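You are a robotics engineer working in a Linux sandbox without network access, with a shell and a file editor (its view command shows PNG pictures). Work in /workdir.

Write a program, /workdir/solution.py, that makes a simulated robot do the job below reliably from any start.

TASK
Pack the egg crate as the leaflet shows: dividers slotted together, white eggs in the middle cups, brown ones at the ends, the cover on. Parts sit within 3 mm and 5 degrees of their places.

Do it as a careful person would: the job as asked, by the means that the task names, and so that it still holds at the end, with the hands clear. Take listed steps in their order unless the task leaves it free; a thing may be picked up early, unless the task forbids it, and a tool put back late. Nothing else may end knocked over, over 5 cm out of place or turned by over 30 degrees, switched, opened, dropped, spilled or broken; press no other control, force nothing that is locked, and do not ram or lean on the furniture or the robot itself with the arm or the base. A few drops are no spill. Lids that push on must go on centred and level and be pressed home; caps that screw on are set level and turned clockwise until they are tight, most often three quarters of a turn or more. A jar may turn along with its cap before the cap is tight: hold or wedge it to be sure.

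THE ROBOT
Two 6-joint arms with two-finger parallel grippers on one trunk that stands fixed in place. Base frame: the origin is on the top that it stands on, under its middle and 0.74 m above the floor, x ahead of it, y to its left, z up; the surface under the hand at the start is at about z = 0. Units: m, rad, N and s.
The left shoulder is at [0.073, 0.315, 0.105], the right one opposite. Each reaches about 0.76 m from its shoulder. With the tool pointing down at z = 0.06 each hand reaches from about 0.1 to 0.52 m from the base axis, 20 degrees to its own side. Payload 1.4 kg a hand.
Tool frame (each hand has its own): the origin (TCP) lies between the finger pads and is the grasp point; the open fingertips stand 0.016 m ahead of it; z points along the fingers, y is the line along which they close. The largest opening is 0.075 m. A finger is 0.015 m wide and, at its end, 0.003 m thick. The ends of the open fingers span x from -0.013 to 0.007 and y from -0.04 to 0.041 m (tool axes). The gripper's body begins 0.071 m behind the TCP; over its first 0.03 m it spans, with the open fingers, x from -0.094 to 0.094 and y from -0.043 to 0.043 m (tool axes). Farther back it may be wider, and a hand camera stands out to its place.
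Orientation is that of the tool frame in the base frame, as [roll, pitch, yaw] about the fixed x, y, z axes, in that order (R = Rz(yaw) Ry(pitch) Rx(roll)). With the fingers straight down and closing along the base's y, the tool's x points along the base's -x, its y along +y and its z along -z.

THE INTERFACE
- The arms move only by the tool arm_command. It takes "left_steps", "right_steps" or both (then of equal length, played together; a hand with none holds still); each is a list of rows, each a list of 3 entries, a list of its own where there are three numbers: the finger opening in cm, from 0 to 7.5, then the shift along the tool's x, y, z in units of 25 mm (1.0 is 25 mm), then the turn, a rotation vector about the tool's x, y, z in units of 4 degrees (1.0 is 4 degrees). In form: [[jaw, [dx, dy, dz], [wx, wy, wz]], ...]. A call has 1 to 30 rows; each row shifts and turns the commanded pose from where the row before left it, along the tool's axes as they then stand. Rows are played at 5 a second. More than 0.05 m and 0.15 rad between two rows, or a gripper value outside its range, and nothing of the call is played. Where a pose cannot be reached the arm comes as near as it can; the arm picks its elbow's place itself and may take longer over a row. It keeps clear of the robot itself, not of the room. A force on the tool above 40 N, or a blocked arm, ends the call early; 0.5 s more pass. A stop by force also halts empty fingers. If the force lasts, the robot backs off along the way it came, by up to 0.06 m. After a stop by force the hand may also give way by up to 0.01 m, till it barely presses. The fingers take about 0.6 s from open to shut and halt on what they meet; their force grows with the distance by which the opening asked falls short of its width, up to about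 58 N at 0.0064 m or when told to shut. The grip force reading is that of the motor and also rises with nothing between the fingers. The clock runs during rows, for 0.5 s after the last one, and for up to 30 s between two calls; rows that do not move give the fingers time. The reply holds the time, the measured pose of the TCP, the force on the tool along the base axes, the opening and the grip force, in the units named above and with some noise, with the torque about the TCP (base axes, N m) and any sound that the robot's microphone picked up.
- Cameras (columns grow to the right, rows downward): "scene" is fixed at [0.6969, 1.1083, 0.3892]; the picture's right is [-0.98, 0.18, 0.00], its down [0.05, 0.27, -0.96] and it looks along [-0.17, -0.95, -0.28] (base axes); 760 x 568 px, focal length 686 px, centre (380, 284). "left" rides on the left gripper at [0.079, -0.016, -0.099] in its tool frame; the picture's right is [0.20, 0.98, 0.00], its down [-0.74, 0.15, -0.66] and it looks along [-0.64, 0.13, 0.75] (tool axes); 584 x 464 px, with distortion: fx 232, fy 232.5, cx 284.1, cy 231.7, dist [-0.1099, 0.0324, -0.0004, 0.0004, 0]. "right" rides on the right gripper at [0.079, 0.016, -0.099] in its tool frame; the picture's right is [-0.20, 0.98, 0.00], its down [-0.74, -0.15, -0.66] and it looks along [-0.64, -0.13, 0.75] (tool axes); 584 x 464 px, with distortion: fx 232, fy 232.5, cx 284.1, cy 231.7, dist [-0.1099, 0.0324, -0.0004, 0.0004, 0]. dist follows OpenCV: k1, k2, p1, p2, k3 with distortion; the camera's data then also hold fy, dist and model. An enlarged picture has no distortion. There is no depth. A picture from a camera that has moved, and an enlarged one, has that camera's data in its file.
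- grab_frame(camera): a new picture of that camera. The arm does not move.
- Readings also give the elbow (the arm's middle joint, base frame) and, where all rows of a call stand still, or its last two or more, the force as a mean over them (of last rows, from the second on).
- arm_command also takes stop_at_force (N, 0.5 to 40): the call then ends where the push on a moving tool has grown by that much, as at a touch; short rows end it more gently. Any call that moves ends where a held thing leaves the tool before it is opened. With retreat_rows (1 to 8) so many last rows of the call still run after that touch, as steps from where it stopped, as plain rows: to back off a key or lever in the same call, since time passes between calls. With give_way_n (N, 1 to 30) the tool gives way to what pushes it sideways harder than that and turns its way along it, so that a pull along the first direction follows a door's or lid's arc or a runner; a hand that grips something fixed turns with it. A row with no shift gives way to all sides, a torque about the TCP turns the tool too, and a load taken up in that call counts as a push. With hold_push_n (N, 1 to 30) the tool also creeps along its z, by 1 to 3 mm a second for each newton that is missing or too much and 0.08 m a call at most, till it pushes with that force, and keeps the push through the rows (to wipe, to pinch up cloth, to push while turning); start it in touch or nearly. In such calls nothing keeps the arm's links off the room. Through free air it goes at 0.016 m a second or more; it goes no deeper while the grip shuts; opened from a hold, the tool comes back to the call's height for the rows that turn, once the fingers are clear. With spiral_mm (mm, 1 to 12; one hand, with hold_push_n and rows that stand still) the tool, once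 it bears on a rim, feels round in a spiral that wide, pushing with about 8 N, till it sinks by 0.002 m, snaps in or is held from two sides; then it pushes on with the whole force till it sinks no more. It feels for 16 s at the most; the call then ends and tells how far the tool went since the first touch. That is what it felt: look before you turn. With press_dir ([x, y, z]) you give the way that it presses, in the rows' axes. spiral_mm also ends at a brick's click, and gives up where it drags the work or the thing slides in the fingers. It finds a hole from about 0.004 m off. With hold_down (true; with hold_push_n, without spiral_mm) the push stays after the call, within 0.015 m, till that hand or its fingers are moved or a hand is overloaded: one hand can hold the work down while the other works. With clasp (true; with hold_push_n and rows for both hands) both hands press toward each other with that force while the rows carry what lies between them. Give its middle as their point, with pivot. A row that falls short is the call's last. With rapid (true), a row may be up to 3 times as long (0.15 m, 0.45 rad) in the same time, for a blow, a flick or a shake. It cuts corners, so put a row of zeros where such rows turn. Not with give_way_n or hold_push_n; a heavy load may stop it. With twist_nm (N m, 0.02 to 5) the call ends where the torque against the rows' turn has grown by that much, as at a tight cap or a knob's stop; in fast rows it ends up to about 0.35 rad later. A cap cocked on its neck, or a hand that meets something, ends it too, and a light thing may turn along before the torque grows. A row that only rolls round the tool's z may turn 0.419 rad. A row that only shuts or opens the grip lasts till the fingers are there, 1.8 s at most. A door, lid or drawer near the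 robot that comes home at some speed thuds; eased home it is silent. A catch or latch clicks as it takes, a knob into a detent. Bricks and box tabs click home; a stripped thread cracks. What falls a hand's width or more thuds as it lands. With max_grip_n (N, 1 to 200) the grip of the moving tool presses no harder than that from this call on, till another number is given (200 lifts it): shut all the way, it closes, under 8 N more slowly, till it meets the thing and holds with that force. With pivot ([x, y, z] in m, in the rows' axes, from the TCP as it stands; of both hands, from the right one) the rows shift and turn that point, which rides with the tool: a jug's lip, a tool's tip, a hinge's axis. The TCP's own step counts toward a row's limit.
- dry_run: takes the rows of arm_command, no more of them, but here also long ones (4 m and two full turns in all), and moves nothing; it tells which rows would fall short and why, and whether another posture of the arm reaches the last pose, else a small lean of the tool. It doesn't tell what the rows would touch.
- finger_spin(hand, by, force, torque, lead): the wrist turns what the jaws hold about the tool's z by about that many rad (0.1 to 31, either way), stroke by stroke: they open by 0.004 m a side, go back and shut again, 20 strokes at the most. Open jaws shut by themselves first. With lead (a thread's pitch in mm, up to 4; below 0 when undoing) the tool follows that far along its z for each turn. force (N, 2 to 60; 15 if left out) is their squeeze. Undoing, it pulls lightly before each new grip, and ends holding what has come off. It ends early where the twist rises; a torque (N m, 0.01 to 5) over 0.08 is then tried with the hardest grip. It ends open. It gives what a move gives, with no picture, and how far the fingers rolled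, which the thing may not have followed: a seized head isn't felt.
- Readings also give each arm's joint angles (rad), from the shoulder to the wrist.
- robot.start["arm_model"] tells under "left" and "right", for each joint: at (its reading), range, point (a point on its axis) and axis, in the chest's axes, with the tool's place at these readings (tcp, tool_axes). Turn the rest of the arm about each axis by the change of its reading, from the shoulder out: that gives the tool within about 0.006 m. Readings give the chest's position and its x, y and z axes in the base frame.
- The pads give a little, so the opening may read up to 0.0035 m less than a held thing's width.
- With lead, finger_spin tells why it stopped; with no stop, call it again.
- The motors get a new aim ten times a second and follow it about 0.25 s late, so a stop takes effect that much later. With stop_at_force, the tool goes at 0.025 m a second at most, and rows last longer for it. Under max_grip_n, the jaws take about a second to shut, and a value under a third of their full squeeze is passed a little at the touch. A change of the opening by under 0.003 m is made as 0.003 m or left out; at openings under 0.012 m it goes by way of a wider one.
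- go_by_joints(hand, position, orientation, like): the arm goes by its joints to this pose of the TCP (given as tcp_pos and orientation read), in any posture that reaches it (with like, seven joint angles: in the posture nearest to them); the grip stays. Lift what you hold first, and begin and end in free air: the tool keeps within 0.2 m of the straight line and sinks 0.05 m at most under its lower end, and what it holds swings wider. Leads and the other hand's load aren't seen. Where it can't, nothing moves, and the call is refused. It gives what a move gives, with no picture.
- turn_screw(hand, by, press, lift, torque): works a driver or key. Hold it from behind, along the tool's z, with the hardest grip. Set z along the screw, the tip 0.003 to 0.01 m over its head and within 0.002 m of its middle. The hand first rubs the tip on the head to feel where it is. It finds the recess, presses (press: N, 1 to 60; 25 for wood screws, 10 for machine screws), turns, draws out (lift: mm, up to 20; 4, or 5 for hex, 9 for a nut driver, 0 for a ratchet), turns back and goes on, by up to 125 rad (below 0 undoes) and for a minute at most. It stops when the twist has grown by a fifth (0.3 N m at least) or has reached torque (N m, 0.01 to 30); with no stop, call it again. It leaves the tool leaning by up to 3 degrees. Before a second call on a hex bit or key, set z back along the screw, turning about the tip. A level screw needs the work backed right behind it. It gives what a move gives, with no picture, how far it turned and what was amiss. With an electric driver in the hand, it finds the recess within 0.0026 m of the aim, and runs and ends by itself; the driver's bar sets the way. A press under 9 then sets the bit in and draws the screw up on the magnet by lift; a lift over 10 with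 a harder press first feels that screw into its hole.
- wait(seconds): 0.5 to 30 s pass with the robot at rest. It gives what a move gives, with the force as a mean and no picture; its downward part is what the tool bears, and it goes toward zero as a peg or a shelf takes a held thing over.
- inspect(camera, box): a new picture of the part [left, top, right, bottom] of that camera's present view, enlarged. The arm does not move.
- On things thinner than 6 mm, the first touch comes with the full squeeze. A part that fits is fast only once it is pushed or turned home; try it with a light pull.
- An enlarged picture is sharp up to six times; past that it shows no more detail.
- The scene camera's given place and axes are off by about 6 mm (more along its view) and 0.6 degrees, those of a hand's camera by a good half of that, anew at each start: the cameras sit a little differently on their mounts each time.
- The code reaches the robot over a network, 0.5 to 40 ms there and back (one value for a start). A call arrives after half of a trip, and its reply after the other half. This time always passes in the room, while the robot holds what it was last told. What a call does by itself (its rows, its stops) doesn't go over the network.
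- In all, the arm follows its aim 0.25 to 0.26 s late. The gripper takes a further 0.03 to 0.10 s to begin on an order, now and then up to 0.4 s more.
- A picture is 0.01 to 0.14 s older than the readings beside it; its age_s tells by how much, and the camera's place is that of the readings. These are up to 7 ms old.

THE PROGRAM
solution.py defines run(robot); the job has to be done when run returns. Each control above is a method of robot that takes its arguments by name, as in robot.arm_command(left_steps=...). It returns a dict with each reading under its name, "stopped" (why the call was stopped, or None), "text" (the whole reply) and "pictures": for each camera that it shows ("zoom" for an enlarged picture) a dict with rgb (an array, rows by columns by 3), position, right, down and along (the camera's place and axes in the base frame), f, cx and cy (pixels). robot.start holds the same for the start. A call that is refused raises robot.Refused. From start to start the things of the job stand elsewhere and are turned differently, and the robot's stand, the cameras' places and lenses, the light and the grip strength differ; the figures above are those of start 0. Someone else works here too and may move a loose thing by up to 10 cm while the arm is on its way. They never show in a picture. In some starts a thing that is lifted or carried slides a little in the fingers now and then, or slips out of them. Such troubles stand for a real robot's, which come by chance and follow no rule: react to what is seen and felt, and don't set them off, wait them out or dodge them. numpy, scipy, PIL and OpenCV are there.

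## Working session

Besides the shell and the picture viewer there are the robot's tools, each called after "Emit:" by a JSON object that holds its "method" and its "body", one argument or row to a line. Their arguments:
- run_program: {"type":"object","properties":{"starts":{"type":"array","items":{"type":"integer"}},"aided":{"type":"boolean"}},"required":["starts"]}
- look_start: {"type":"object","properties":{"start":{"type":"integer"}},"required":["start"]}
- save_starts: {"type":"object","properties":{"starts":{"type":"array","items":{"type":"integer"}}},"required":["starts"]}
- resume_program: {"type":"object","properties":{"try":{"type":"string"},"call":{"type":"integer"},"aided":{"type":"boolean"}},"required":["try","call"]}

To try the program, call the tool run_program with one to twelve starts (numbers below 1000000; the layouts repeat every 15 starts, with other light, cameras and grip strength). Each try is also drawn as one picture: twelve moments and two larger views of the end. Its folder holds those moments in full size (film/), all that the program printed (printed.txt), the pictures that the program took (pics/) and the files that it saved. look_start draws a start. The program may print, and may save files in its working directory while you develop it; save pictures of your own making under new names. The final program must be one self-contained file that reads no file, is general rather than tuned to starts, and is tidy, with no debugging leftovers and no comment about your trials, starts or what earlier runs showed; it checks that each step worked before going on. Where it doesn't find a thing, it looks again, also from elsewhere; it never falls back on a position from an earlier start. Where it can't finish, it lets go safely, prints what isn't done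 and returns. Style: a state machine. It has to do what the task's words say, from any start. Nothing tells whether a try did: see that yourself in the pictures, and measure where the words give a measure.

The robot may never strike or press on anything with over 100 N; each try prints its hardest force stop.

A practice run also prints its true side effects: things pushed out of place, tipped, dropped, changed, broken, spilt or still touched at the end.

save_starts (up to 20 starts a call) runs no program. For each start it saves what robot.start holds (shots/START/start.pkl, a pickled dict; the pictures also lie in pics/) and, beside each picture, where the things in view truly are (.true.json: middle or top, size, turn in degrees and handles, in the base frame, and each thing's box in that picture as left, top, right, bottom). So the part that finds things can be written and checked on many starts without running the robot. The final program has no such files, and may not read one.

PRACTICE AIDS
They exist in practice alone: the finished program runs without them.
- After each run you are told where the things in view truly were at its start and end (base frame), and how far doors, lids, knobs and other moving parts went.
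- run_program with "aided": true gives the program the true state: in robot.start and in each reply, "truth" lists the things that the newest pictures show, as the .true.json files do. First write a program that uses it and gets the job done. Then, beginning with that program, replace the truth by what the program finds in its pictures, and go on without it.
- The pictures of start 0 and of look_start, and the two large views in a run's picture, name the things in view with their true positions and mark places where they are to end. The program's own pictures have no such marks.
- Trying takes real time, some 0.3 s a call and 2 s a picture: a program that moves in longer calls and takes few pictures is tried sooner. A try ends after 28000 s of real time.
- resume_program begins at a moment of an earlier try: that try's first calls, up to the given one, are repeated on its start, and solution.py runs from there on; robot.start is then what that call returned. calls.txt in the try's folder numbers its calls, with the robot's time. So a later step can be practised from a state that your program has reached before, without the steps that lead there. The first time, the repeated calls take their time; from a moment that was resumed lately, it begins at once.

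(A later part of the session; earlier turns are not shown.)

```bash
cd /workdir; cat dev/exp11.py dev/hooks.py dev/job.py dev/sum.py dev/sh.sh dev/vm.py dev/ed.py dev/build.sh; cat src/10_survey.py
```

```text
SAVE[:]=[1,'long','short']; VERB[0]=0
class Done(Exception): pass
_peck=Hands.peck
def _rel(arm,seat):
    o=inv(seat)@arm.load.T; return np.array([o[0,3]*1e3,o[1,3]*1e3,yaw_of(o)/DEG,o[2,3]*1e3,turn_vector(o[:3,:3])[0]/DEG,turn_vector(o[:3,:3])[1]/DEG])
def peck(self,arm,seat):
    if arm.load.name!='short': return _peck(self,arm,seat)
    w=self.world; load=arm.load; local=inv(w.crate.T)@seat; rng=np.random.default_rng(1); last=np.zeros(3)
    print('PK lateral dir vs radial',angle(seat[:3,1],(seat[:3,3]-shoulder(arm.side))*(1,1,0))/DEG)
    for k in range(9):
        seat=w.crate.T@local
        off=np.array([0,rng.uniform(-1.5,1.5),rng.uniform(-.6,.6)]) if k>1 else np.zeros(3)
        T=lambda o: seat@flat(o[0]*MM,o[1]*MM,o[2]*DEG)
        h=load.at[2]-seat[2,3]
        if k and h<14: arm.play([shifted(arm.aim,Z*d) for d in mm(5,10,14,14)]); h=load.at[2]-seat[2,3]
        aim=self.steer(arm,0.6*gap(load.T,T(last))+gap(T(last),T(off)),h-9*MM); last=off
        side=seat[:3,1]*3*MM
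        arm.play([shifted(aim,d) for d in (Z*17*MM,Z*17*MM+side,Z*17*MM+side,Z*17*MM,Z*13*MM,Z*9*MM,Z*5*MM,Z*2*MM,0,0)])
        a=_rel(arm,seat); g=gap(arm.read,arm.aim); print('PK    lag',g[:3]@seat[:3,:3]*1e3,g[3:]@seat[:3,:3]/DEG,'aim',arm.aim[:3,3]@seat[:3,:3]*1e3,'read',arm.read[:3,3]@seat[:3,:3]*1e3,'seat',seat[:3,3]@seat[:3,:3]*1e3,'F',arm.force@seat[:3,:3])
        view=w.picture(arm.camera); w.observe(view,w.crate,0.3); b=_rel(arm,w.crate.T@local)
        f=_search(w,view,load); o=inv(w.crate.T@local)@f.T
        print(f'PK {k} want {off[1]:5.2f} {off[2]:5.2f} | read len {a[0]:5.2f} lat {a[1]:5.2f} yaw {a[2]:5.2f} h {a[3]:5.1f} | seen len {b[0]:5.2f} lat {b[1]:5.2f} yaw {b[2]:5.2f} h {b[3]:5.1f} lean {b[4]:.1f} | fit s{f.support:.2f} {o[0,3]*1e3:5.2f} {o[1,3]*1e3:5.2f} {yaw_of(o)/DEG:5.2f} {o[2,3]*1e3:5.1f} lean {turn_vector(o[:3,:3])[0]/DEG:.1f} v{view.n if hasattr(view,"n") else 0}')
    raise Done()
Hands.peck=peck
def _body(robot):
    job=Job(robot)
    try: job.run()
    except Done: pass
    except Exception:
        import traceback; print(traceback.format_exc()); _bi.print(traceback.format_exc()[-600:])
run=dev_run(_body)


# ======== DEV HOOKS
import pickle as _pk, time as _tm
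np.set_printoptions(precision=2,suppress=True,linewidth=170)
def fmt(d): return '('+' '.join(f'{x*1e3:.1f}' for x in d[:3])+' | '+' '.join(f'{x/DEG:.2f}' for x in d[3:])+')'
def truth_T(th,z=0): return flat(th['centre'][0],th['centre'][1],th['yaw']*DEG,z)
import builtins as _bi
_LOG=open('log.txt','w')
def print(*a,**k): _bi.print(*a,**k,file=_LOG,flush=True)
_N=[0]; OBS=[]; CASES=[]; LAST={}
import sys as _sys, types as _ty
_m=_ty.ModuleType('sol'); _sys.modules['sol']=_m
for _c in (Shape,EggShape,Group,Body): _c.__module__='sol'; setattr(_m,_c.__name__,_c)
_vinit=View.__init__
def _vinit2(self,picture): _vinit(self,picture); self.picture=picture; self.truth=LAST.get('truth')
View.__init__=_vinit2
CAP=[600]
class Spy:
    def __init__(s,r): s.r=r; s.start=r.start; s.Refused=r.Refused; s.n=0
    def __getattr__(s,k):
        def f(**a):
            if s.n>CAP[0]: raise RuntimeError('call cap')
            out=getattr(s.r,k)(**a); s.n+=1; LAST['n']=s.n
            if out.get('truth'): LAST['any']=out['truth']
            if out.get('pictures'): LAST['truth']=out.get('truth')
            for key in out:
                if any(x in key for x in('sound','heard','reach','short','microphone')): print('   !!',key,out[key])
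            return out
        return f
def true_things(name=''):
    t=LAST.get('truth') or []
    t=t['things'] if isinstance(t,dict) else t
    return [x for x in t if name in x['name']]
def dev_run(body):
    def run(robot):
        t=robot.start.get('truth'); ALL['start']=(t['things'] if isinstance(t,dict) and 'things' in t else t['scene']['things'] if isinstance(t,dict) else t)
        try: body(Spy(robot))
        finally: _pk.dump(OBS,open('obs.pkl','wb')); _pk.dump(CASES,open('cases.pkl','wb'))
    return run
def _draw(view,body,others):
    e=Edges(view,body,others)
    if not hasattr(view,'canvas'): view.canvas=view.rgb.copy()
    if not len(e): return
    px=view.project(apply(body.T,e.points)); f,m=e.search(body.T,1.5,0.6)
    for p,q,mm_ in zip(px,f,m):
        ok=mm_>0.4 and np.linalg.norm(p-q)<1.05
        cv2.circle(view.canvas,(int(p[0]*16),int(p[1]*16)),11,(0,255,0) if ok else (255,0,0),-1,cv2.LINE_AA,4)
def _name(shape):
    for k,v in SHAPES.items():
        if v is shape: return k
    return 'G:'+_name(shape.bodies[0].shape) if isinstance(shape,Group) else 'hand'
_sp=search_pose; SAVE=[1]
def search_pose(view,body,doubt,others=()):
    fit=_sp(view,body,doubt,others)
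    if not hasattr(view,'n'): _N[0]+=1; view.n=_N[0]
    who=_sys._getframe(1).f_code.co_name
    if who!='search': print(f'     {who} v{view.n} {view.camera.name} {_name(body.shape)} at {fit.T[:3,3]*1e3} s{fit.support:.2f} n{fit.count}'+(f' axis {fit.T[:3,2]}' if who=='refined' else ''))
    if who in('confirm','count_eggs','refined') and fit.support>.4 or not hasattr(view,'canvas'):
        _draw(view,Body(body.shape,fit.T),others) if who!='search' else setattr(view,'canvas',view.rgb.copy()); cv2.imwrite(f'v{view.n:03d}.jpg',view.canvas[...,::-1],[1,92])
    return fit
_search=World.search
def _search2(self,view,frame,extra=0.0):
    fit=_search(self,view,frame,extra)
    b=frame.body()
    print(f'   see v{view.n} {view.camera.name} {frame.name}{" wide" if np.any(extra) else ""}: s{fit.support:.2f} n{fit.count} {fmt(gap(b.T,fit.T))}')
    _draw(view,Body(b.shape,fit.T),self.occluders(view,frame))
    cv2.imwrite(f'v{view.n:03d}.jpg',view.canvas[...,::-1],[1,92])
    if view.camera.name!='scene' and fit.info is not None and frame in self.large and frame.holder is Table or frame in self.arms and fit.info is not None:
        a=view.camera.arm; OBS.append(dict(n=view.n,arm=a.name,read=a.read.copy(),aim=a.aim.copy(),given=view.camera.given,mount=view.camera.mount.value.copy(),load=a.load and a.load.name,name=frame.name,rel=inv(view.T)@fit.T,info=turned(fit.info,view.T[:3,:3].T),s=fit.support,count=fit.count,truth=[t for t in (LAST.get('any') or []) if 'crate' in t['name'] or 'leaflet' in t['name']]))
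    if SAVE[0] and frame.name in SAVE: CASES.append(dict(n=view.n,cam=view.camera.name,pic=view.picture,VT=view.T.copy(),name=frame.name,body=b,fit=fit.T,s=fit.support,doubt=self.chart.doubt(frame,view.camera)+extra,others=self.occluders(view,frame),held=getattr(frame,'holder',None) in self.arms,truth=getattr(view,'truth',None)))
    return fit
World.search=_search2
_loosen=Thing.loosen
def _loosen2(self,doubt):
    if _sys._getframe(1).f_code.co_name=='accept': print('   JUMP',self.name)
    _loosen(self,doubt)
Thing.loosen=_loosen2
_aloosen=Arm.loosen
def _aloosen2(self,d): print('   JUMP hand'); _aloosen(self,d)
Arm.loosen=_aloosen2
ALL={}
def compare(w):
    t=list(ALL.get('start') or []); out=[]
    for th in w.things:
        if not th.known or th.name in('board','rack') or th.holder is w.rack and th.name=='short': continue
        key={'long':'long div','short':'short div','crate':'egg crate','egg':'hen'}.get(th.name,th.name)
        c=[x for x in t if key in x['name']]
        if not c: out.append(th.name+'?'); continue
        x=min(c,key=lambda x:np.linalg.norm(th.at[:2]-x['centre'][:2])); d=np.linalg.norm(th.at[:2]-x['centre'][:2])*1e3
        if th.name in EGGS: out.append(f"{th.name[0]}{d:.0f}"+('' if th.place else f"(tilt {angle(th.T[:3,2],Z)/DEG:.0f}/{x.get('tilt')} h{math.atan2(th.T[1,2],th.T[0,2])/DEG:.0f})"))
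        else: out.append(f"{th.name[:4]} {d:.0f}/{math.remainder(yaw_of(th.T)/DEG-x['yaw'],180):.1f}")
    return ' '.join(out)
_play=Arm.play
VERB=[1]
def _play2(self,aims,**o):
    try: _play(self,aims,**o)
    finally:
        if VERB[0]: print(f'      {self.name[0]} {len(aims)}r at {self.at*1e3} lag {fmt(gap(self.read,self.aim))} F{self.force} w{self.width*1e3:.1f} g{self.squeeze}')
Arm.play=_play2

def _truth():
    t=LAST.get('any') or []
    return t['things'] if isinstance(t,dict) else t
def _near(thing):
    mid=apply(thing.T,(thing.shape.corners.min(0)+thing.shape.corners.max(0))/2)
    key={'long':'long div','short':'short div','crate':'egg crate','egg':'hen'}.get(thing.name,thing.name)
    c=[x for x in _truth() if key in x['name']]
    if not c: return ''
    x=min(c,key=lambda x:np.linalg.norm(mid-x['centre']))
    return f"TRUE d{(mid-x['centre'])*1e3} tilt {x.get('tilt')} (est {angle(thing.T[:3,2],Z)/DEG:.1f})"
def _wrap(name):
    f=getattr(Job,name)
    def g(self):
        print(f'== {name} call {LAST.get("n")} cpu {_tm.process_time()-_T0:.0f}')
        if name=='recover': LAST['sb']=LAST.get('sb',0)+1
        r=f(self)
        if name=='search': print('   missing',self.survey.missing(),compare(self.world))
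        if name=='choose' and r==self.take:
            p=self.plan; T=p.thing.T@p.hold
            print(f'   PLAN {p.arm.name} {p.thing.name} at {p.thing.at*1e3} {[k for k,v in globals().items() if v is p.handling][0]} cost {p.cost:.2f} tilt {angle(T[:3,2],-Z)/DEG:.0f} -> {p.place.kind} {p.place.T[:3,3]*1e3}')
        if name in('put','take'): print('   ',self.plan.thing.name,_near(self.plan.thing))
        if name=='inspect':
            for t in self.world.contents(self.world.crate): print('   INSP',t.name,t.place and fmt(gap(np.eye(4),inv(t.place.T)@t.T)),_near(t))
        return r
    setattr(Job,name,g)
_T0=_tm.process_time()
for _n in ('search','choose','take','put','drag','inspect','recover','retire'): _wrap(_n)
_steer=Hands.steer
def _steer2(self,arm,miss,drop):
    print(f'      steer z {arm.load.at[2]*1e3:.1f} miss {fmt(miss)} drop {drop*1e3:.1f} Fz {arm.force[2]}')
    return _steer(self,arm,miss,drop)
Hands.steer=_steer2
_grip=Arm.grip
def _grip2(self,*a):
    _grip(self,*a); print(f'      grip {a} -> {self.width*1e3:.1f} {self.squeeze}')
Arm.grip=_grip2
_look=Hands.look
def _look2(self,camera,*things,**k):
    try: _look(self,camera,*things,**k)
    finally:
        w=self.world; c=[x for x in _truth() if 'egg crate' in x['name']]
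        for a in w.arms:
            if a.load and c and w.crate in things:
                th=a.load; mid=apply(th.T,(th.shape.corners.min(0)+th.shape.corners.max(0))/2)
                key={'long':'long div','short':'short div'}.get(th.name,th.name); xs=[x for x in _truth() if key in x['name']]
                if xs:
                    x=min(xs,key=lambda x:np.linalg.norm(mid-x['centre'])); C=truth_T(c[0],CRATE_FEET)
                    if C[:3,0]@w.crate.T[:3,0]<0: C=C@flat(0,0,math.pi)
                    d=apply(inv(w.crate.T),mid)-apply(inv(C),x['centre'])
                    print(f"   HELD {th.name} est-true {d*1e3} yaw {math.remainder((yaw_of(th.T)-yaw_of(w.crate.T))/DEG-x['yaw']+c[0]['yaw'],180):.1f} tilt {x.get('tilt')}/{angle(th.T[:3,2],Z)/DEG:.1f}")
Hands.look=_look2
SAVE[:]=[1,'long','short']; VERB[0]=0
def _body(robot):
    job=Job(robot)
    try: job.run()
    except Exception:
        import traceback; print(traceback.format_exc()); _bi.print(traceback.format_exc()[-600:])
    _bi.print(f'setbacks {LAST.get("sb",0)} reseats {job.reseats} open {[g.kind for g in job.open_goals()]} calls {LAST.get("n")} cpu {_tm.process_time()-_T0:.0f}')
run=dev_run(_body)
import sys,glob,re
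# sum.py run [start] [-v]: short account of runs
a=[x for x in sys.argv[1:] if x!='-v']; V='-v' in sys.argv
for d in sorted(glob.glob(f'/workdir/runs/{int(a[0]):03d}_start{a[1] if len(a)>1 else "*"}'),key=lambda d:int(d.split('start')[1])):
    print('####',d.split('/')[-1]); L=open(d+'/log.txt').read().split('\n'); out=[]; insp=[]; steer=0; call=0
    for l in L:
        if l.startswith('=='):
            call=l.split()[3]
            if steer>4: out.append(f'<{steer} pecks>')
            steer=0
            if insp: out.append('INSP '+' '.join(insp)); insp=[]
            if l.split()[1] in('drag','search') and call!='None': out.append(f'{l.split()[1].upper()}@{call}')
        elif 'steer' in l: steer+=1
        elif 'PLAN' in l:
            m=re.match(r' *PLAN (\w+) (\w+) at \[(.*?)\] (\w+) cost (\S+) tilt (\S+) -> (\w+) \[(.*?)\]',l); p=m[3].split(); q=m[8].split()
            odd=m[4] not in('BY_EDGE','BY_SHELL') or m[7] in('egg','spot') or m[2] in('brown','white') and abs(float(p[2])-38)>2.5
            out.append(f'{m[1][0].upper()}:{m[2]}/{m[6]}'+(f'({m[4][3:]} {float(p[0]):.0f},{float(p[1]):.0f},{float(p[2]):.0f}->{m[7]} {float(q[0]):.0f},{float(q[1]):.0f})' if odd else ''))
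        elif 'INSP' in l:
            m=re.search(r'INSP (\w+).*tilt (\S+) \(est (\S+)\)',l)
            if m: insp.append(f'{m[1][0]}{m[2]}/{m[3]}')
        elif 'missing' in l: out.append('['+l.strip()[8:(200 if V or call=='None' else 8+l.strip()[8:].index(']')+1)]+']')
        elif 'JUMP' in l: out.append('J:'+l.split()[1])
        elif re.search(r'Setback|!!|Error|sit well|Not done|packed',l): out.append(f'\n  *{call} {l.strip()[:110]}*')
    print(' '.join(out))
#!/bin/sh
# sh.sh run_dir from to [width]
awk -v a=$2 -v b=$3 '/^== /{c=$4+0} c>=a && c<=b' /workdir/runs/$1/log.txt | sed 's/^ *//; s/miss //; s/steer //; s/^see //' | grep -v -E "^(refined|count_eggs|find|confirm) " | cut -c1-${4:-100}
import sys,glob,cv2
sys.path.insert(0,'/workdir/dev')
from mont import mont
# vm.py run[_start] cols scale n n n
a=sys.argv[1].split('_'); d=sorted(glob.glob(f'/workdir/runs/{int(a[0]):03d}_start{a[1] if len(a)>1 else "*"}'))[0]; ns=[int(x) for x in sys.argv[4:]]
ims=[cv2.imread(f'{d}/v{n:03d}.jpg')[...,::-1] for n in ns]
ims=[i if i.shape[1]==584 else cv2.resize(i,(584,436),interpolation=cv2.INTER_AREA) for i in ims]
mont(ims,int(sys.argv[2]),'/workdir/v/a.png',ns,float(sys.argv[3]))
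import glob
def sub(key,a,b,n=1):
    path=glob.glob(f'/workdir/src/{key}*')[0] if key[0].isdigit() else '/workdir/dev/'+key
    s=open(path).read(); assert s.count(a)>=1,(path,a[:80]); open(path,'w').write(s.replace(a,b) if n==0 else s.replace(a,b,n))
def cut(key,a,b,new):
    """replace from the start of a up to (not including) b"""
    path=glob.glob(f'/workdir/src/{key}*')[0] if key[0].isdigit() else '/workdir/dev/'+key
    s=open(path).read(); i=s.index(a); j=len(s) if b is None else s.index(b,i); open(path,'w').write(s[:i]+new+s[j:])
#!/bin/sh
# usage: build.sh [extra dev files]
cd /workdir; cat src/[01]*.py "$@" > solution.py; python3 -m py_compile solution.py && wc -l solution.py


# ---------------------------------------------------------------- the survey

BALL = EggShape(BROWN, 24 * MM, 24 * MM, 0.0)
PUSHED, MISREAD = resting(12 * MM, 6 * DEG), spread(8 * MM, 2 * DEG)
# How a divider may stand in or on its slot, along its own axes.
ASKEW = spread(mm(4, 0.7, 5), np.array([3, 4, 0.7]) * DEG)
# The share of its edges that must show for a thing to count as found.
PROOF = {"leaflet": 0.7, "cover": 0.55, "crate": 0.6, "board": 0.5, "rack": 0.55}


def along_ray(view, point, share):
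    """Doubt about a point's distance from the camera."""
    ray = np.r_[point - view.eye, 0, 0, 0] * share
    return np.outer(ray, ray)


def in_sight(eye, point, bodies):
    return cast_all(bodies, eye, unit(point - eye)[None])[0][0] > np.linalg.norm(point - eye)


class Stance:
    """A guess at how an egg rests on the table, with the support that the views so far give it."""

    def __init__(self, T, doubt=spread(4 * MM, 14 * DEG), support=0.0):
        self.T, self.doubt, self.support = T, doubt, support

    @staticmethod
    def all_at(point):
        lying = [turn(Z * yaw) @ turn(Y * 84 * DEG) for yaw in np.arange(8) * math.pi / 4]
        return [Stance(pose(R, point)) for R in (np.eye(3), *lying)]

    @property
    def merit(self):
        """Counts against an egg that neither stands nor lies."""
        tilt = angle(self.T[:3, 2], Z)
        return self.support - 0.5 * max(0, min(tilt, abs(tilt - 90 * DEG) - 15 * DEG))

    def refined(self, view, shape, others, stray=2 * MM):
        """The guess after this view, set down on the table along the line of sight."""
        doubt = self.doubt + spread([stray, stray, 2 * MM], 2 * DEG) + along_ray(view, self.T[:3, 3], 0.03)
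        fit = search_pose(view, Body(shape, self.T), doubt, others)
        if fit.info is None:
            return self
        axis = fit.T[:3, 2]
        R = turn(Z * math.atan2(axis[1], axis[0])) @ turn(Y * angle(axis, Z))
        point = view.on_level(view.project(fit.T[:3, 3]), -shape.support(-R[2:])[0] @ R[2])
        doubt = np.linalg.inv(np.linalg.inv(doubt) + fit.info / 9)
        return Stance(pose(R, point), block_diag(np.diag(mm(4, 4, 1) ** 2), doubt[3:, 3:]), self.support + fit.support)


class Survey:
    """Finds the things in whatever views it is given."""

    def __init__(self, world):
        self.world = world

    def missing(self):
        world = self.world
        names = [thing.name for thing in world.things if not thing.found and thing.name not in EGGS]
        return names + [kind for kind, count in EGG_COUNT.items() for _ in range(count - len(world.named(kind)))]

    def eggs_missing(self):
        return any(name in EGGS for name in self.missing())

    def take_in(self, view):
        world = self.world
        if view.camera is not world.scene and view.camera.arm.load is None:
            world.observe(view, view.camera.arm)
        for thing in reversed(world.large):
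            if thing.known and thing.holder is Table:
                self.follow(view, thing)
        tones = Tones(view, world.occluders(view))
        for thing in world.large:
            if not thing.found and self.find(tones, thing):
                view.T = view.camera.T
                tones = Tones(view, world.occluders(view))
        for holder in (world.board, world.crate)[:1 + bool(world.contents(world.crate))]:
            if holder.known and self.eggs_missing():
                self.count_eggs(tones, holder)
        for holder in (world.crate, world.rack):
            if holder.known and set(DIVIDERS) & set(self.missing()):
                self.count_dividers(view.camera, holder)
        if len(world.named(*EGGS)) < sum(EGG_COUNT.values()):
            view.T = view.camera.T
            self.find_strays(Tones(view, world.occluders(view)))

    # ---- the large things

    def follow(self, view, thing, dim=False):
        """Keeps up with a large thing, and tells whether it shows. A loose one counts as missing once it is
        seen not to be there. Less of it has to show where it is `dim`, in the shadow of the hand."""
        world, least = self.world, PROOF[thing.name] - (0.3 if dim else 0.1)
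        if thing in (world.board, world.rack):
            return world.observe(view, thing, least, None if dim or view.camera is world.scene else MISREAD)
        seen = world.observe(view, thing, least, PUSHED)
        if seen is False:
            seen = thing.found = self.confirm(view.camera, thing, thing.T, world.chart.doubt(thing, view.camera) + PUSHED)
        return seen

    def find(self, tones, thing):
        world, view = self.world, tones.view
        shape, others = world.whole(thing), world.occluders(view)
        two_sided = thing is world.leaflet or thing is not world.board and world.contents(thing)
        azimuths = tuple((np.arange(30 if two_sided else 15) + 0.5) * 12 * DEG)
        fits = []
        for _, T in likely_poses(tones, shape, self.level(thing), azimuths, 15 * MM, 0.3)[:4]:
            if thing is world.crate and two_sided and T[:3, 0] @ thing.T[:3, 0] < 0:
                T = T @ flat(0, 0, math.pi)
            doubt = spread(mm(10, 10, 3), np.array([1.5, 1.5, 6]) * DEG) + along_ray(view, T[:3, 3], 0.05)
            fits.append(search_pose(view, Body(shape, T), doubt, others))
            if fits[-1].support > 0.8 and thing is not world.rack:
                break
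        fits = [fit for fit in fits if fit.support > PROOF[thing.name] - 0.15 and fit.count > 100]
        for fit in sorted(fits, key=lambda fit: -fit.support)[:2]:
            doubt = spread(2 * MM, 1.5 * DEG) + along_ray(view, fit.T[:3, 3], 0.02)
            if self.confirm(view.camera, thing, fit.T, doubt):
                return True
        return False

    def level(self, thing):
        return CRATE_FEET if thing is self.world.crate else 0.0

    def confirm(self, camera, thing, T, doubt):
        """Looks for a large thing about pose T in an enlarged view, and enters it if it is there."""
        world = self.world
        body = Body(world.whole(thing), T)
        view = world.picture(camera, body)
        others = world.occluders(view, thing, *world.contents(thing))
        fit = search_pose(view, body, doubt, others)
        if thing is world.rack:
            flipped = search_pose(view, Body(body.shape, T @ flat(0, 0, math.pi)), doubt, others)
            fit = max(fit, flipped, key=lambda fit: fit.support)
        else:
            fit = world.fit_alone(view, thing, fit.T, doubt, others)
        if fit.support < PROOF[thing.name] or fit.count < 100 or angle(fit.T[:3, 2], Z) > 8 * DEG:
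            return False
        thing.put(Table, flat(*fit.T[:2, 3], yaw_of(fit.T), self.level(thing)), resting(0.1, 20 * DEG))
        world.accept(view, thing, fit)
        return True

    def count_dividers(self, camera, holder):
        """Looks for lost dividers in the free slots of the crate or the rack."""
        world = self.world
        view = world.picture(camera, Body(world.whole(holder), holder.T), 60 * MM)
        for slot in world.slots + world.goals if world.observe(view, holder, 0.4) else ():
            lost = [thing for thing in world.things if thing.name == slot.kind in DIVIDERS and not thing.found]
            if lost and slot.holder is holder and not world.occupant(slot):
                fit = search_pose(view, Body(lost[0].shape, slot.T), turned(ASKEW, slot.T), world.occluders(view))
                if fit.support > 0.55 and fit.count > 80:
                    lost[0].put(holder, inv(holder.T) @ fit.T, spread(1.5 * MM, 1 * DEG), slot)

    # ---- the eggs

    def colour_of(self, view, point, table):
        """Tells a white egg from a brown one by the colour about its middle."""
        spots = point + np.cross(unit(point - view.eye), DRAWS[:40, :3]) * 5 * MM + Z * 6 * MM
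        colours = sample(view.smooth(1.0), view.project(spots)[None])[0] - table
        return "brown" if np.median(colours[:, 1:].sum(1)) > 0.68 else "white"

    def count_eggs(self, tones, holder):
        """Settles what is in those cups of the board or the crate that show well."""
        world = self.world
        cups = [cup for cup in world.cups + world.goals if cup.holder is holder and cup.kind in EGGS
                and world.occupant(cup) not in world.named(*EGG_COUNT)]
        if not any(tones.view.inside(tones.view.project(cup.T[:3, 3]), 20) for cup in cups):
            return
        view = world.picture(tones.view.camera, Body(world.whole(holder), holder.T), 30 * MM)
        if not world.observe(view, holder, 0.4):
            return
        for cup in sorted(cups, key=lambda cup: np.linalg.norm(cup.T[:3, 3] - view.eye)):
            stand_in, middle = world.occupant(cup), cup.T[:3, 3]
            others, colour = world.occluders(view, stand_in), self.colour_of(view, middle, tones.table)
            if not view.inside(view.project(middle), 20) or not in_sight(view.eye, middle + Z * 6 * MM, others):
                continue
            fit = search_pose(view, Body(SHAPES[colour], cup.T), spread(1 * MM, 3 * DEG), others)
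            full = fit.support > 0.55 and fit.count > 22 and colour in self.missing()
            if stand_in and (full or fit.support < 0.3 and fit.expected >= 30):
                world.things.remove(stand_in)
            if full:
                world.seat(world.add(colour), cup, cup.offset)
        if not self.eggs_missing():
            world.things = [thing for thing in world.things if thing.name != "egg"]

    def find_strays(self, tones):
        world, taken = self.world, []
        for _, T in likely_poses(tones, BALL, 24 * MM, (math.pi,), 6 * MM, 0.45)[:4]:
            point = T[:3, 3]
            kind = self.colour_of(tones.view, point, tones.table)
            if kind not in self.missing() or any(np.linalg.norm(point - other) < 40 * MM for other in taken):
                continue
            taken.append(point)
            view = world.picture(tones.view.camera, Body(BALL, T))
            others = world.occluders(view)
            guesses = [guess.refined(view, SHAPES[kind], others) for guess in Stance.all_at(point)]
            best = max(guesses, key=lambda guess: guess.merit)
            if best.support > 0.6:
                world.add(kind).put(Table, best.T, best.doubt + spread(mm(5, 5, 0), 3 * DEG))
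```

```bash
cd /workdir; grep -h "^PK [0-9]" runs/028_start3/log.txt runs/028_start6/log.txt runs/030_start6/log.txt | cut -c1-190
```

```text
PK 0 want  0.00  0.00 | read len -0.51 lat  2.16 yaw -0.40 h  15.9 | seen len -0.17 lat  3.44 yaw -0.51 h  16.2 lean 0.2 | fit s0.57 -0.12  3.58 -0.57  16.5 lean 0.6 v28
PK 1 want  0.00  0.00 | read len -0.65 lat  1.92 yaw -0.13 h  16.3 | seen len -0.14 lat  2.76 yaw -0.14 h  16.3 lean 0.3 | fit s0.58 -0.22  2.88 -0.20  16.6 lean 0.6 v29
PK 2 want  0.04  0.54 | read len -1.56 lat  1.07 yaw  0.49 h  16.5 | seen len -1.31 lat  1.09 yaw  0.51 h  16.6 lean -0.1 | fit s0.55 -0.96  0.97  0.61  16.8 lean -0.1 v30
PK 3 want -1.07  0.54 | read len -0.86 lat  0.28 yaw  0.45 h  16.5 | seen len -0.52 lat  0.43 yaw  0.47 h  16.6 lean -0.1 | fit s0.59  0.08  0.38  0.69  16.9 lean -0.0 v31
PK 4 want -0.56 -0.09 | read len -1.40 lat -0.52 yaw -0.04 h  16.8 | seen len -1.28 lat -0.84 yaw  0.04 h  16.8 lean -0.3 | fit s0.55 -1.13 -0.74  0.03  17.0 lean -0.1 v32
PK 5 want  0.98 -0.11 | read len -1.39 lat  0.07 yaw  0.03 h  12.4 | seen len -1.11 lat -0.57 yaw  0.18 h  12.2 lean -0.0 | fit s0.75  0.44 -0.55  0.45  12.5 lean 0.2 v33
PK 6 want  0.15 -0.57 | read len -0.96 lat  0.25 yaw -0.42 h  12.7 | seen len -0.77 lat -0.01 yaw -0.35 h  12.7 lean -0.1 | fit s0.74  1.05 -0.03 -0.02  13.0 lean -0.1 v34
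PK 7 want  0.76  0.05 | read len -1.16 lat  1.03 yaw  0.03 h  16.2 | seen len -0.89 lat  0.89 yaw  0.12 h  16.4 lean 0.1 | fit s0.65 -0.37  0.92  0.32  16.7 lean 0.3 v35
PK 8 want -0.51  0.35 | read len -1.78 lat  0.58 yaw  0.04 h  16.3 | seen len -1.52 lat  0.95 yaw  0.07 h  16.5 lean 0.1 | fit s0.55 -0.71  0.95  0.34  16.8 lean 0.4 v36
PK 9 want -0.59 -0.06 | read len -1.79 lat  0.03 yaw  0.11 h  16.4 | seen len -1.47 lat  0.67 yaw  0.09 h  16.5 lean 0.1 | fit s0.51 -0.40  0.68  0.47  16.9 lean 0.4 v37
PK 10 want -1.10 -0.12 | read len -3.83 lat  0.04 yaw -0.12 h  15.3 | seen len -3.68 lat  0.34 yaw -0.11 h  15.3 lean 0.0 | fit s0.55 -3.69  0.20 -0.03  15.4 lean -0.0 v38
PK 11 want -0.89 -0.29 | read len -1.25 lat -0.35 yaw -0.11 h  12.8 | seen len -1.00 lat -0.27 yaw -0.12 h  12.9 lean 0.0 | fit s0.64 -0.86 -0.49  0.05  13.1 lean -0.2 v39
PK 12 want  0.75 -0.26 | read len -1.14 lat -0.21 yaw -0.15 h  12.3 | seen len -0.89 lat -0.40 yaw -0.07 h  12.4 lean 0.1 | fit s0.55 -0.84 -0.60  0.09  12.7 lean -0.0 v40
PK 13 want -0.04  0.58 | read len -1.20 lat -0.19 yaw  0.33 h  13.0 | seen len -1.02 lat -0.10 yaw  0.41 h  13.0 lean 0.1 | fit s0.48 -1.04 -0.26  0.48  13.2 lean 0.0 v41
PK 14 want  1.38  0.27 | read len -1.50 lat  1.16 yaw  0.20 h  16.1 | seen len -1.25 lat  1.36 yaw  0.35 h  16.4 lean 0.1 | fit s0.69 -0.71  1.36  0.50  16.7 lean 0.3 v42
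PK 15 want  0.12 -0.27 | read len -1.82 lat  0.17 yaw -0.08 h  16.4 | seen len -1.41 lat  0.66 yaw -0.12 h  16.6 lean -0.0 | fit s0.54 -1.37  0.49 -0.03  16.7 lean -0.1 v43
PK 16 want -1.02  0.56 | read len -1.79 lat  0.00 yaw  0.43 h  16.4 | seen len -1.45 lat  0.29 yaw  0.43 h  16.4 lean 0.1 | fit s0.66 -0.54  0.48  0.67  16.8 lean 0.6 v44
PK 17 want  0.05 -0.46 | read len -0.59 lat -0.10 yaw -0.47 h  16.0 | seen len -0.36 lat -0.50 yaw -0.42 h  16.2 lean -0.2 | fit s0.55 -0.30 -0.46 -0.34  16.5 lean 0.1 v45
PK 18 want  0.37  0.33 | read len -1.20 lat  0.11 yaw  0.57 h  12.6 | seen len -1.11 lat -0.17 yaw  0.55 h  12.5 lean -0.1 | fit s0.54 -1.15 -0.35  0.57  12.5 lean -0.3 v46
PK 19 want  0.34  0.50 | read len -0.80 lat  0.16 yaw  0.62 h  16.1 | seen len -0.55 lat  0.15 yaw  0.69 h  16.1 lean -0.0 | fit s0.60 -0.04  0.14  0.84  16.3 lean 0.1 v47
PK 20 want -1.38  0.03 | read len -0.86 lat -1.26 yaw  0.15 h  16.1 | seen len -0.59 lat -0.96 yaw  0.16 h  16.4 lean 0.2 | fit s0.58 -0.62 -0.94  0.15  16.5 lean 0.3 v48
PK 21 want -0.12 -0.53 | read len -1.28 lat -0.78 yaw -0.25 h  16.9 | seen len -1.01 lat -0.82 yaw -0.15 h  16.9 lean 0.1 | fit s0.56 -0.92 -0.84 -0.05  17.3 lean 0.3 v49
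PK 0 want  0.00  0.00 | read len -1.00 lat  1.06 yaw -0.19 h  15.5 | seen len -0.96 lat  1.58 yaw -0.24 h  16.0 lean -0.0 | fit s0.42 -0.70  1.62 -0.27  16.2 lean 0.2 v24
PK 1 want  0.00  0.00 | read len -0.95 lat  0.95 yaw -0.07 h  15.7 | seen len -1.03 lat  1.53 yaw -0.10 h  16.0 lean 0.0 | fit s0.49 -0.75  1.57 -0.13  16.1 lean 0.3 v25
PK 2 want  0.04  0.54 | read len -1.14 lat  0.70 yaw  0.50 h  15.8 | seen len -1.26 lat  1.20 yaw  0.43 h  16.0 lean -0.0 | fit s0.49 -0.89  1.24  0.40  16.2 lean 0.2 v26
PK 3 want -1.07  0.54 | read len -1.01 lat -0.59 yaw  0.59 h  16.0 | seen len -1.05 lat -0.15 yaw  0.52 h  16.0 lean -0.0 | fit s0.47 -0.19 -0.06  0.66  16.4 lean 0.5 v27
PK 4 want -0.56 -0.09 | read len -0.86 lat -0.80 yaw  0.08 h  12.1 | seen len -0.73 lat -0.82 yaw  0.11 h  12.1 lean -0.1 | fit s0.44 -0.56 -0.74  0.02  12.4 lean 0.3 v28
PK 5 want  0.98 -0.11 | read len -1.16 lat  0.31 yaw -0.29 h  10.7 | seen len -1.08 lat -0.23 yaw -0.11 h  10.7 lean -0.2 | fit s0.55 -1.02 -0.32 -0.11  10.9 lean -0.1 v29
PK 6 want  0.15 -0.57 | read len -1.26 lat -1.28 yaw -0.39 h  11.5 | seen len -1.37 lat -0.50 yaw -0.35 h  11.4 lean -0.3 | fit s0.48 -1.29 -0.56 -0.35  11.6 lean -0.1 v30
PK 7 want  0.76  0.05 | read len -1.24 lat  0.61 yaw -0.11 h  15.9 | seen len -1.15 lat  0.85 yaw -0.14 h  16.1 lean -0.1 | fit s0.47 -0.70  0.95 -0.11  16.3 lean 0.3 v31
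PK 8 want -0.51  0.35 | read len -1.39 lat  0.50 yaw  0.41 h  15.9 | seen len -1.38 lat  0.85 yaw  0.42 h  16.0 lean -0.0 | fit s0.49 -1.15  0.87  0.38  16.1 lean 0.2 v32
PK 9 want -0.59 -0.06 | read len -2.68 lat -0.32 yaw -0.02 h  14.6 | seen len -2.76 lat  0.10 yaw -0.06 h  14.5 lean -0.2 | fit s0.42 -2.64  0.05 -0.12  14.6 lean -0.2 v33
PK 10 want -1.10 -0.12 | read len -1.55 lat -1.46 yaw -0.05 h  16.2 | seen len -1.37 lat -1.21 yaw -0.07 h  16.3 lean -0.3 | fit s0.49 -1.33 -1.27 -0.08  16.5 lean -0.2 v34
PK 11 want -0.89 -0.29 | read len -1.46 lat -1.08 yaw -0.08 h  16.1 | seen len -1.21 lat -0.96 yaw -0.10 h  16.4 lean -0.0 | fit s0.49 -0.97 -0.89 -0.09  16.6 lean 0.3 v35
PK 12 want  0.75 -0.26 | read len  0.01 lat -0.08 yaw -0.30 h  11.4 | seen len  0.12 lat -0.18 yaw -0.24 h  11.4 lean 0.1 | fit s0.70  0.20 -0.24 -0.26  11.5 lean 0.2 v36
PK 13 want -0.04  0.58 | read len -1.45 lat -0.04 yaw  0.58 h  15.6 | seen len -1.50 lat  0.50 yaw  0.54 h  16.0 lean -0.1 | fit s0.53 -1.33  0.53  0.47  16.1 lean 0.2 v37
PK 14 want  1.38  0.27 | read len -0.57 lat  1.67 yaw  0.50 h  15.7 | seen len -0.42 lat  1.85 yaw  0.48 h  15.9 lean 0.0 | fit s0.49 -0.29  1.88  0.40  15.9 lean 0.2 v38
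PK 15 want  0.12 -0.27 | read len -2.19 lat  0.06 yaw -0.27 h  14.5 | seen len -2.16 lat  0.35 yaw -0.29 h  14.6 lean 0.0 | fit s0.42 -1.56  0.54 -0.22  14.9 lean 0.5 v39
PK 16 want -1.02  0.56 | read len -1.37 lat -0.80 yaw  0.39 h  10.7 | seen len -1.23 lat -0.51 yaw  0.34 h  10.9 lean 0.0 | fit s0.63 -1.10 -0.48  0.17  10.8 lean 0.1 v40
PK 17 want  0.05 -0.46 | read len -0.68 lat -0.26 yaw -0.31 h  10.4 | seen len -0.38 lat -0.43 yaw -0.26 h  10.9 lean -0.0 | fit s0.62 -0.18 -0.52 -0.16  11.1 lean 0.1 v41
PK 18 want  0.37  0.33 | read len -1.64 lat -0.31 yaw  0.20 h  11.6 | seen len -1.72 lat -0.26 yaw  0.27 h  11.7 lean -0.2 | fit s0.49 -1.53 -0.22  0.18  11.8 lean 0.1 v42
PK 19 want  0.34  0.50 | read len -1.60 lat -0.19 yaw  0.43 h  16.1 | seen len -1.56 lat  0.22 yaw  0.41 h  16.4 lean -0.1 | fit s0.55 -0.86  0.33  0.41  16.5 lean 0.3 v43
PK 20 want -1.38  0.03 | read len -1.13 lat -0.95 yaw  0.51 h  11.3 | seen len -0.98 lat -0.62 yaw  0.45 h  11.4 lean -0.1 | fit s0.61 -0.85 -0.58  0.30  11.4 lean 0.1 v44
PK 21 want -0.12 -0.53 | read len -1.37 lat -1.19 yaw -0.61 h  15.9 | seen len -1.30 lat -1.30 yaw -0.55 h  16.3 lean -0.4 | fit s0.54 -1.17 -1.25 -0.62  16.3 lean -0.1 v45
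PK 0 want  0.00  0.00 | read len -0.09 lat  1.74 yaw  0.12 h  16.9 | seen len  0.11 lat  2.15 yaw  0.08 h  17.6 lean 0.1 | fit s0.47  0.27  2.23 -0.05  17.3 lean 0.1 v24
PK 1 want  0.00  0.00 | read len -0.57 lat  0.50 yaw  0.09 h  17.7 | seen len -0.83 lat  1.40 yaw  0.04 h  17.7 lean 0.1 | fit s0.41 -0.61  1.48  0.01  17.6 lean 0.2 v25
PK 2 want  0.04  0.54 | read len -2.18 lat  0.27 yaw  0.53 h  16.6 | seen len -2.02 lat  0.83 yaw  0.44 h  16.6 lean 0.0 | fit s0.47 -1.90  0.92  0.33  16.5 lean 0.1 v26
PK 3 want -1.07  0.54 | read len -0.15 lat -0.36 yaw  0.45 h  12.6 | seen len -0.15 lat -0.18 yaw  0.45 h  12.4 lean 0.1 | fit s0.47 -0.17 -0.17  0.28  12.1 lean -0.1 v27
PK 4 want -0.56 -0.09 | read len -1.46 lat -1.21 yaw  0.03 h  16.0 | seen len -1.39 lat -0.77 yaw -0.04 h  16.6 lean -0.1 | fit s0.41 -1.19 -0.78 -0.15  16.5 lean 0.0 v28
PK 5 want  0.98 -0.11 | read len -0.12 lat  0.48 yaw -0.14 h  11.7 | seen len -0.10 lat  0.41 yaw -0.05 h  11.9 lean -0.1 | fit s0.46 -0.05  0.33 -0.23  11.7 lean -0.1 v29
PK 6 want  0.15 -0.57 | read len -0.62 lat  0.01 yaw -0.43 h  12.2 | seen len -0.71 lat  0.06 yaw -0.41 h  12.1 lean -0.2 | fit s0.41 -0.67  0.03 -0.61  12.0 lean -0.2 v30
PK 7 want  0.76  0.05 | read len -0.79 lat  1.37 yaw -0.05 h  17.2 | seen len -0.92 lat  1.42 yaw -0.01 h  17.6 lean -0.2 | fit s0.42 -0.77  1.49 -0.07  17.5 lean -0.1 v31
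PK 8 want -0.51  0.35 | read len -0.62 lat -0.60 yaw  0.43 h  13.3 | seen len -0.50 lat  0.03 yaw  0.37 h  13.1 lean -0.1 | fit s0.36 -0.57  0.05  0.23  12.9 lean -0.2 v32
```

```bash
cd /workdir; grep -h "^PK   " runs/029_start3/log.txt runs/030_start6/log.txt | cut -c1-200; grep -h "^PK [0-9l]" runs/029_start3/log.txt | cut -c1-120; grep -h "^PK l" runs/0{28,30}*/log.txt
```

```text
PK    lag [ 0.04 -1.04 -7.82] [-0.18 -0.37 -0.01] aim [-262.73 -349.45   58.81] read [-262.77 -348.41   66.63] seat [-258.62 -346.83   11.13] F [-0.05  0.08  7.6 ]
PK    lag [-0.09 -0.43 -8.7 ] [-0.25 -0.51 -0.13] aim [-263.3  -350.42   58.22] read [-263.21 -349.99   66.91] seat [-258.62 -346.85   11.11] F [-0.93 -0.08  4.4 ]
PK    lag [ 1.47 -0.31 -7.59] [-0.3  -0.48 -0.12] aim [-263.12 -350.96   58.02] read [-264.59 -350.65   65.61] seat [-258.61 -346.84   11.11] F [-0.12 -0.34  3.9 ]
PK    lag [-0.03 -0.89 -3.57] [-0.36 -0.16 -0.  ] aim [-262.84 -352.43   58.13] read [-262.81 -351.55   61.71] seat [-258.63 -346.84   11.1 ] F [0.54 0.28 0.2 ]
PK    lag [ 1.18  0.41 -7.06] [-0.26 -0.35 -0.16] aim [-262.58 -352.36   58.35] read [-263.76 -352.77   65.41] seat [-258.61 -346.85   11.1 ] F [-0.31 -0.24  5.6 ]
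PK    lag [ 0.47  0.4  -2.71] [-0.3  -0.34 -0.09] aim [-262.28 -350.73   58.3 ] read [-262.75 -351.13   61.01] seat [-258.62 -346.86   11.11] F [ 0.7 -0.6 -0.4]
PK    lag [ 0.49  0.11 -3.22] [-0.13 -0.39 -0.22] aim [-262.7  -351.09   58.39] read [-263.19 -351.2    61.61] seat [-258.63 -346.85   11.11] F [0.48 0.36 1.5 ]
PK    lag [ 0.66 -0.35 -8.27] [-0.16 -0.14 -0.06] aim [-262.88 -350.07   58.44] read [-263.54 -349.72   66.71] seat [-258.62 -346.85   11.11] F [0.43 0.44 5.4 ]
PK    lag [ 0.58  0.17 -4.25] [-0.08  0.01 -0.21] aim [-262.69 -351.6    58.26] read [-263.27 -351.76   62.51] seat [-258.63 -346.84   11.11] F [ 0.62  0.34 -0.  ]
PK lateral dir vs radial 87.81054111576282
PK lateral dir vs radial 100.3093527298096
PK lateral dir vs radial 100.25486355755979grep: runs/029_start3/log.txt: No such file or directory
grep: runs/029_start3/log.txt: No such file or directory
```

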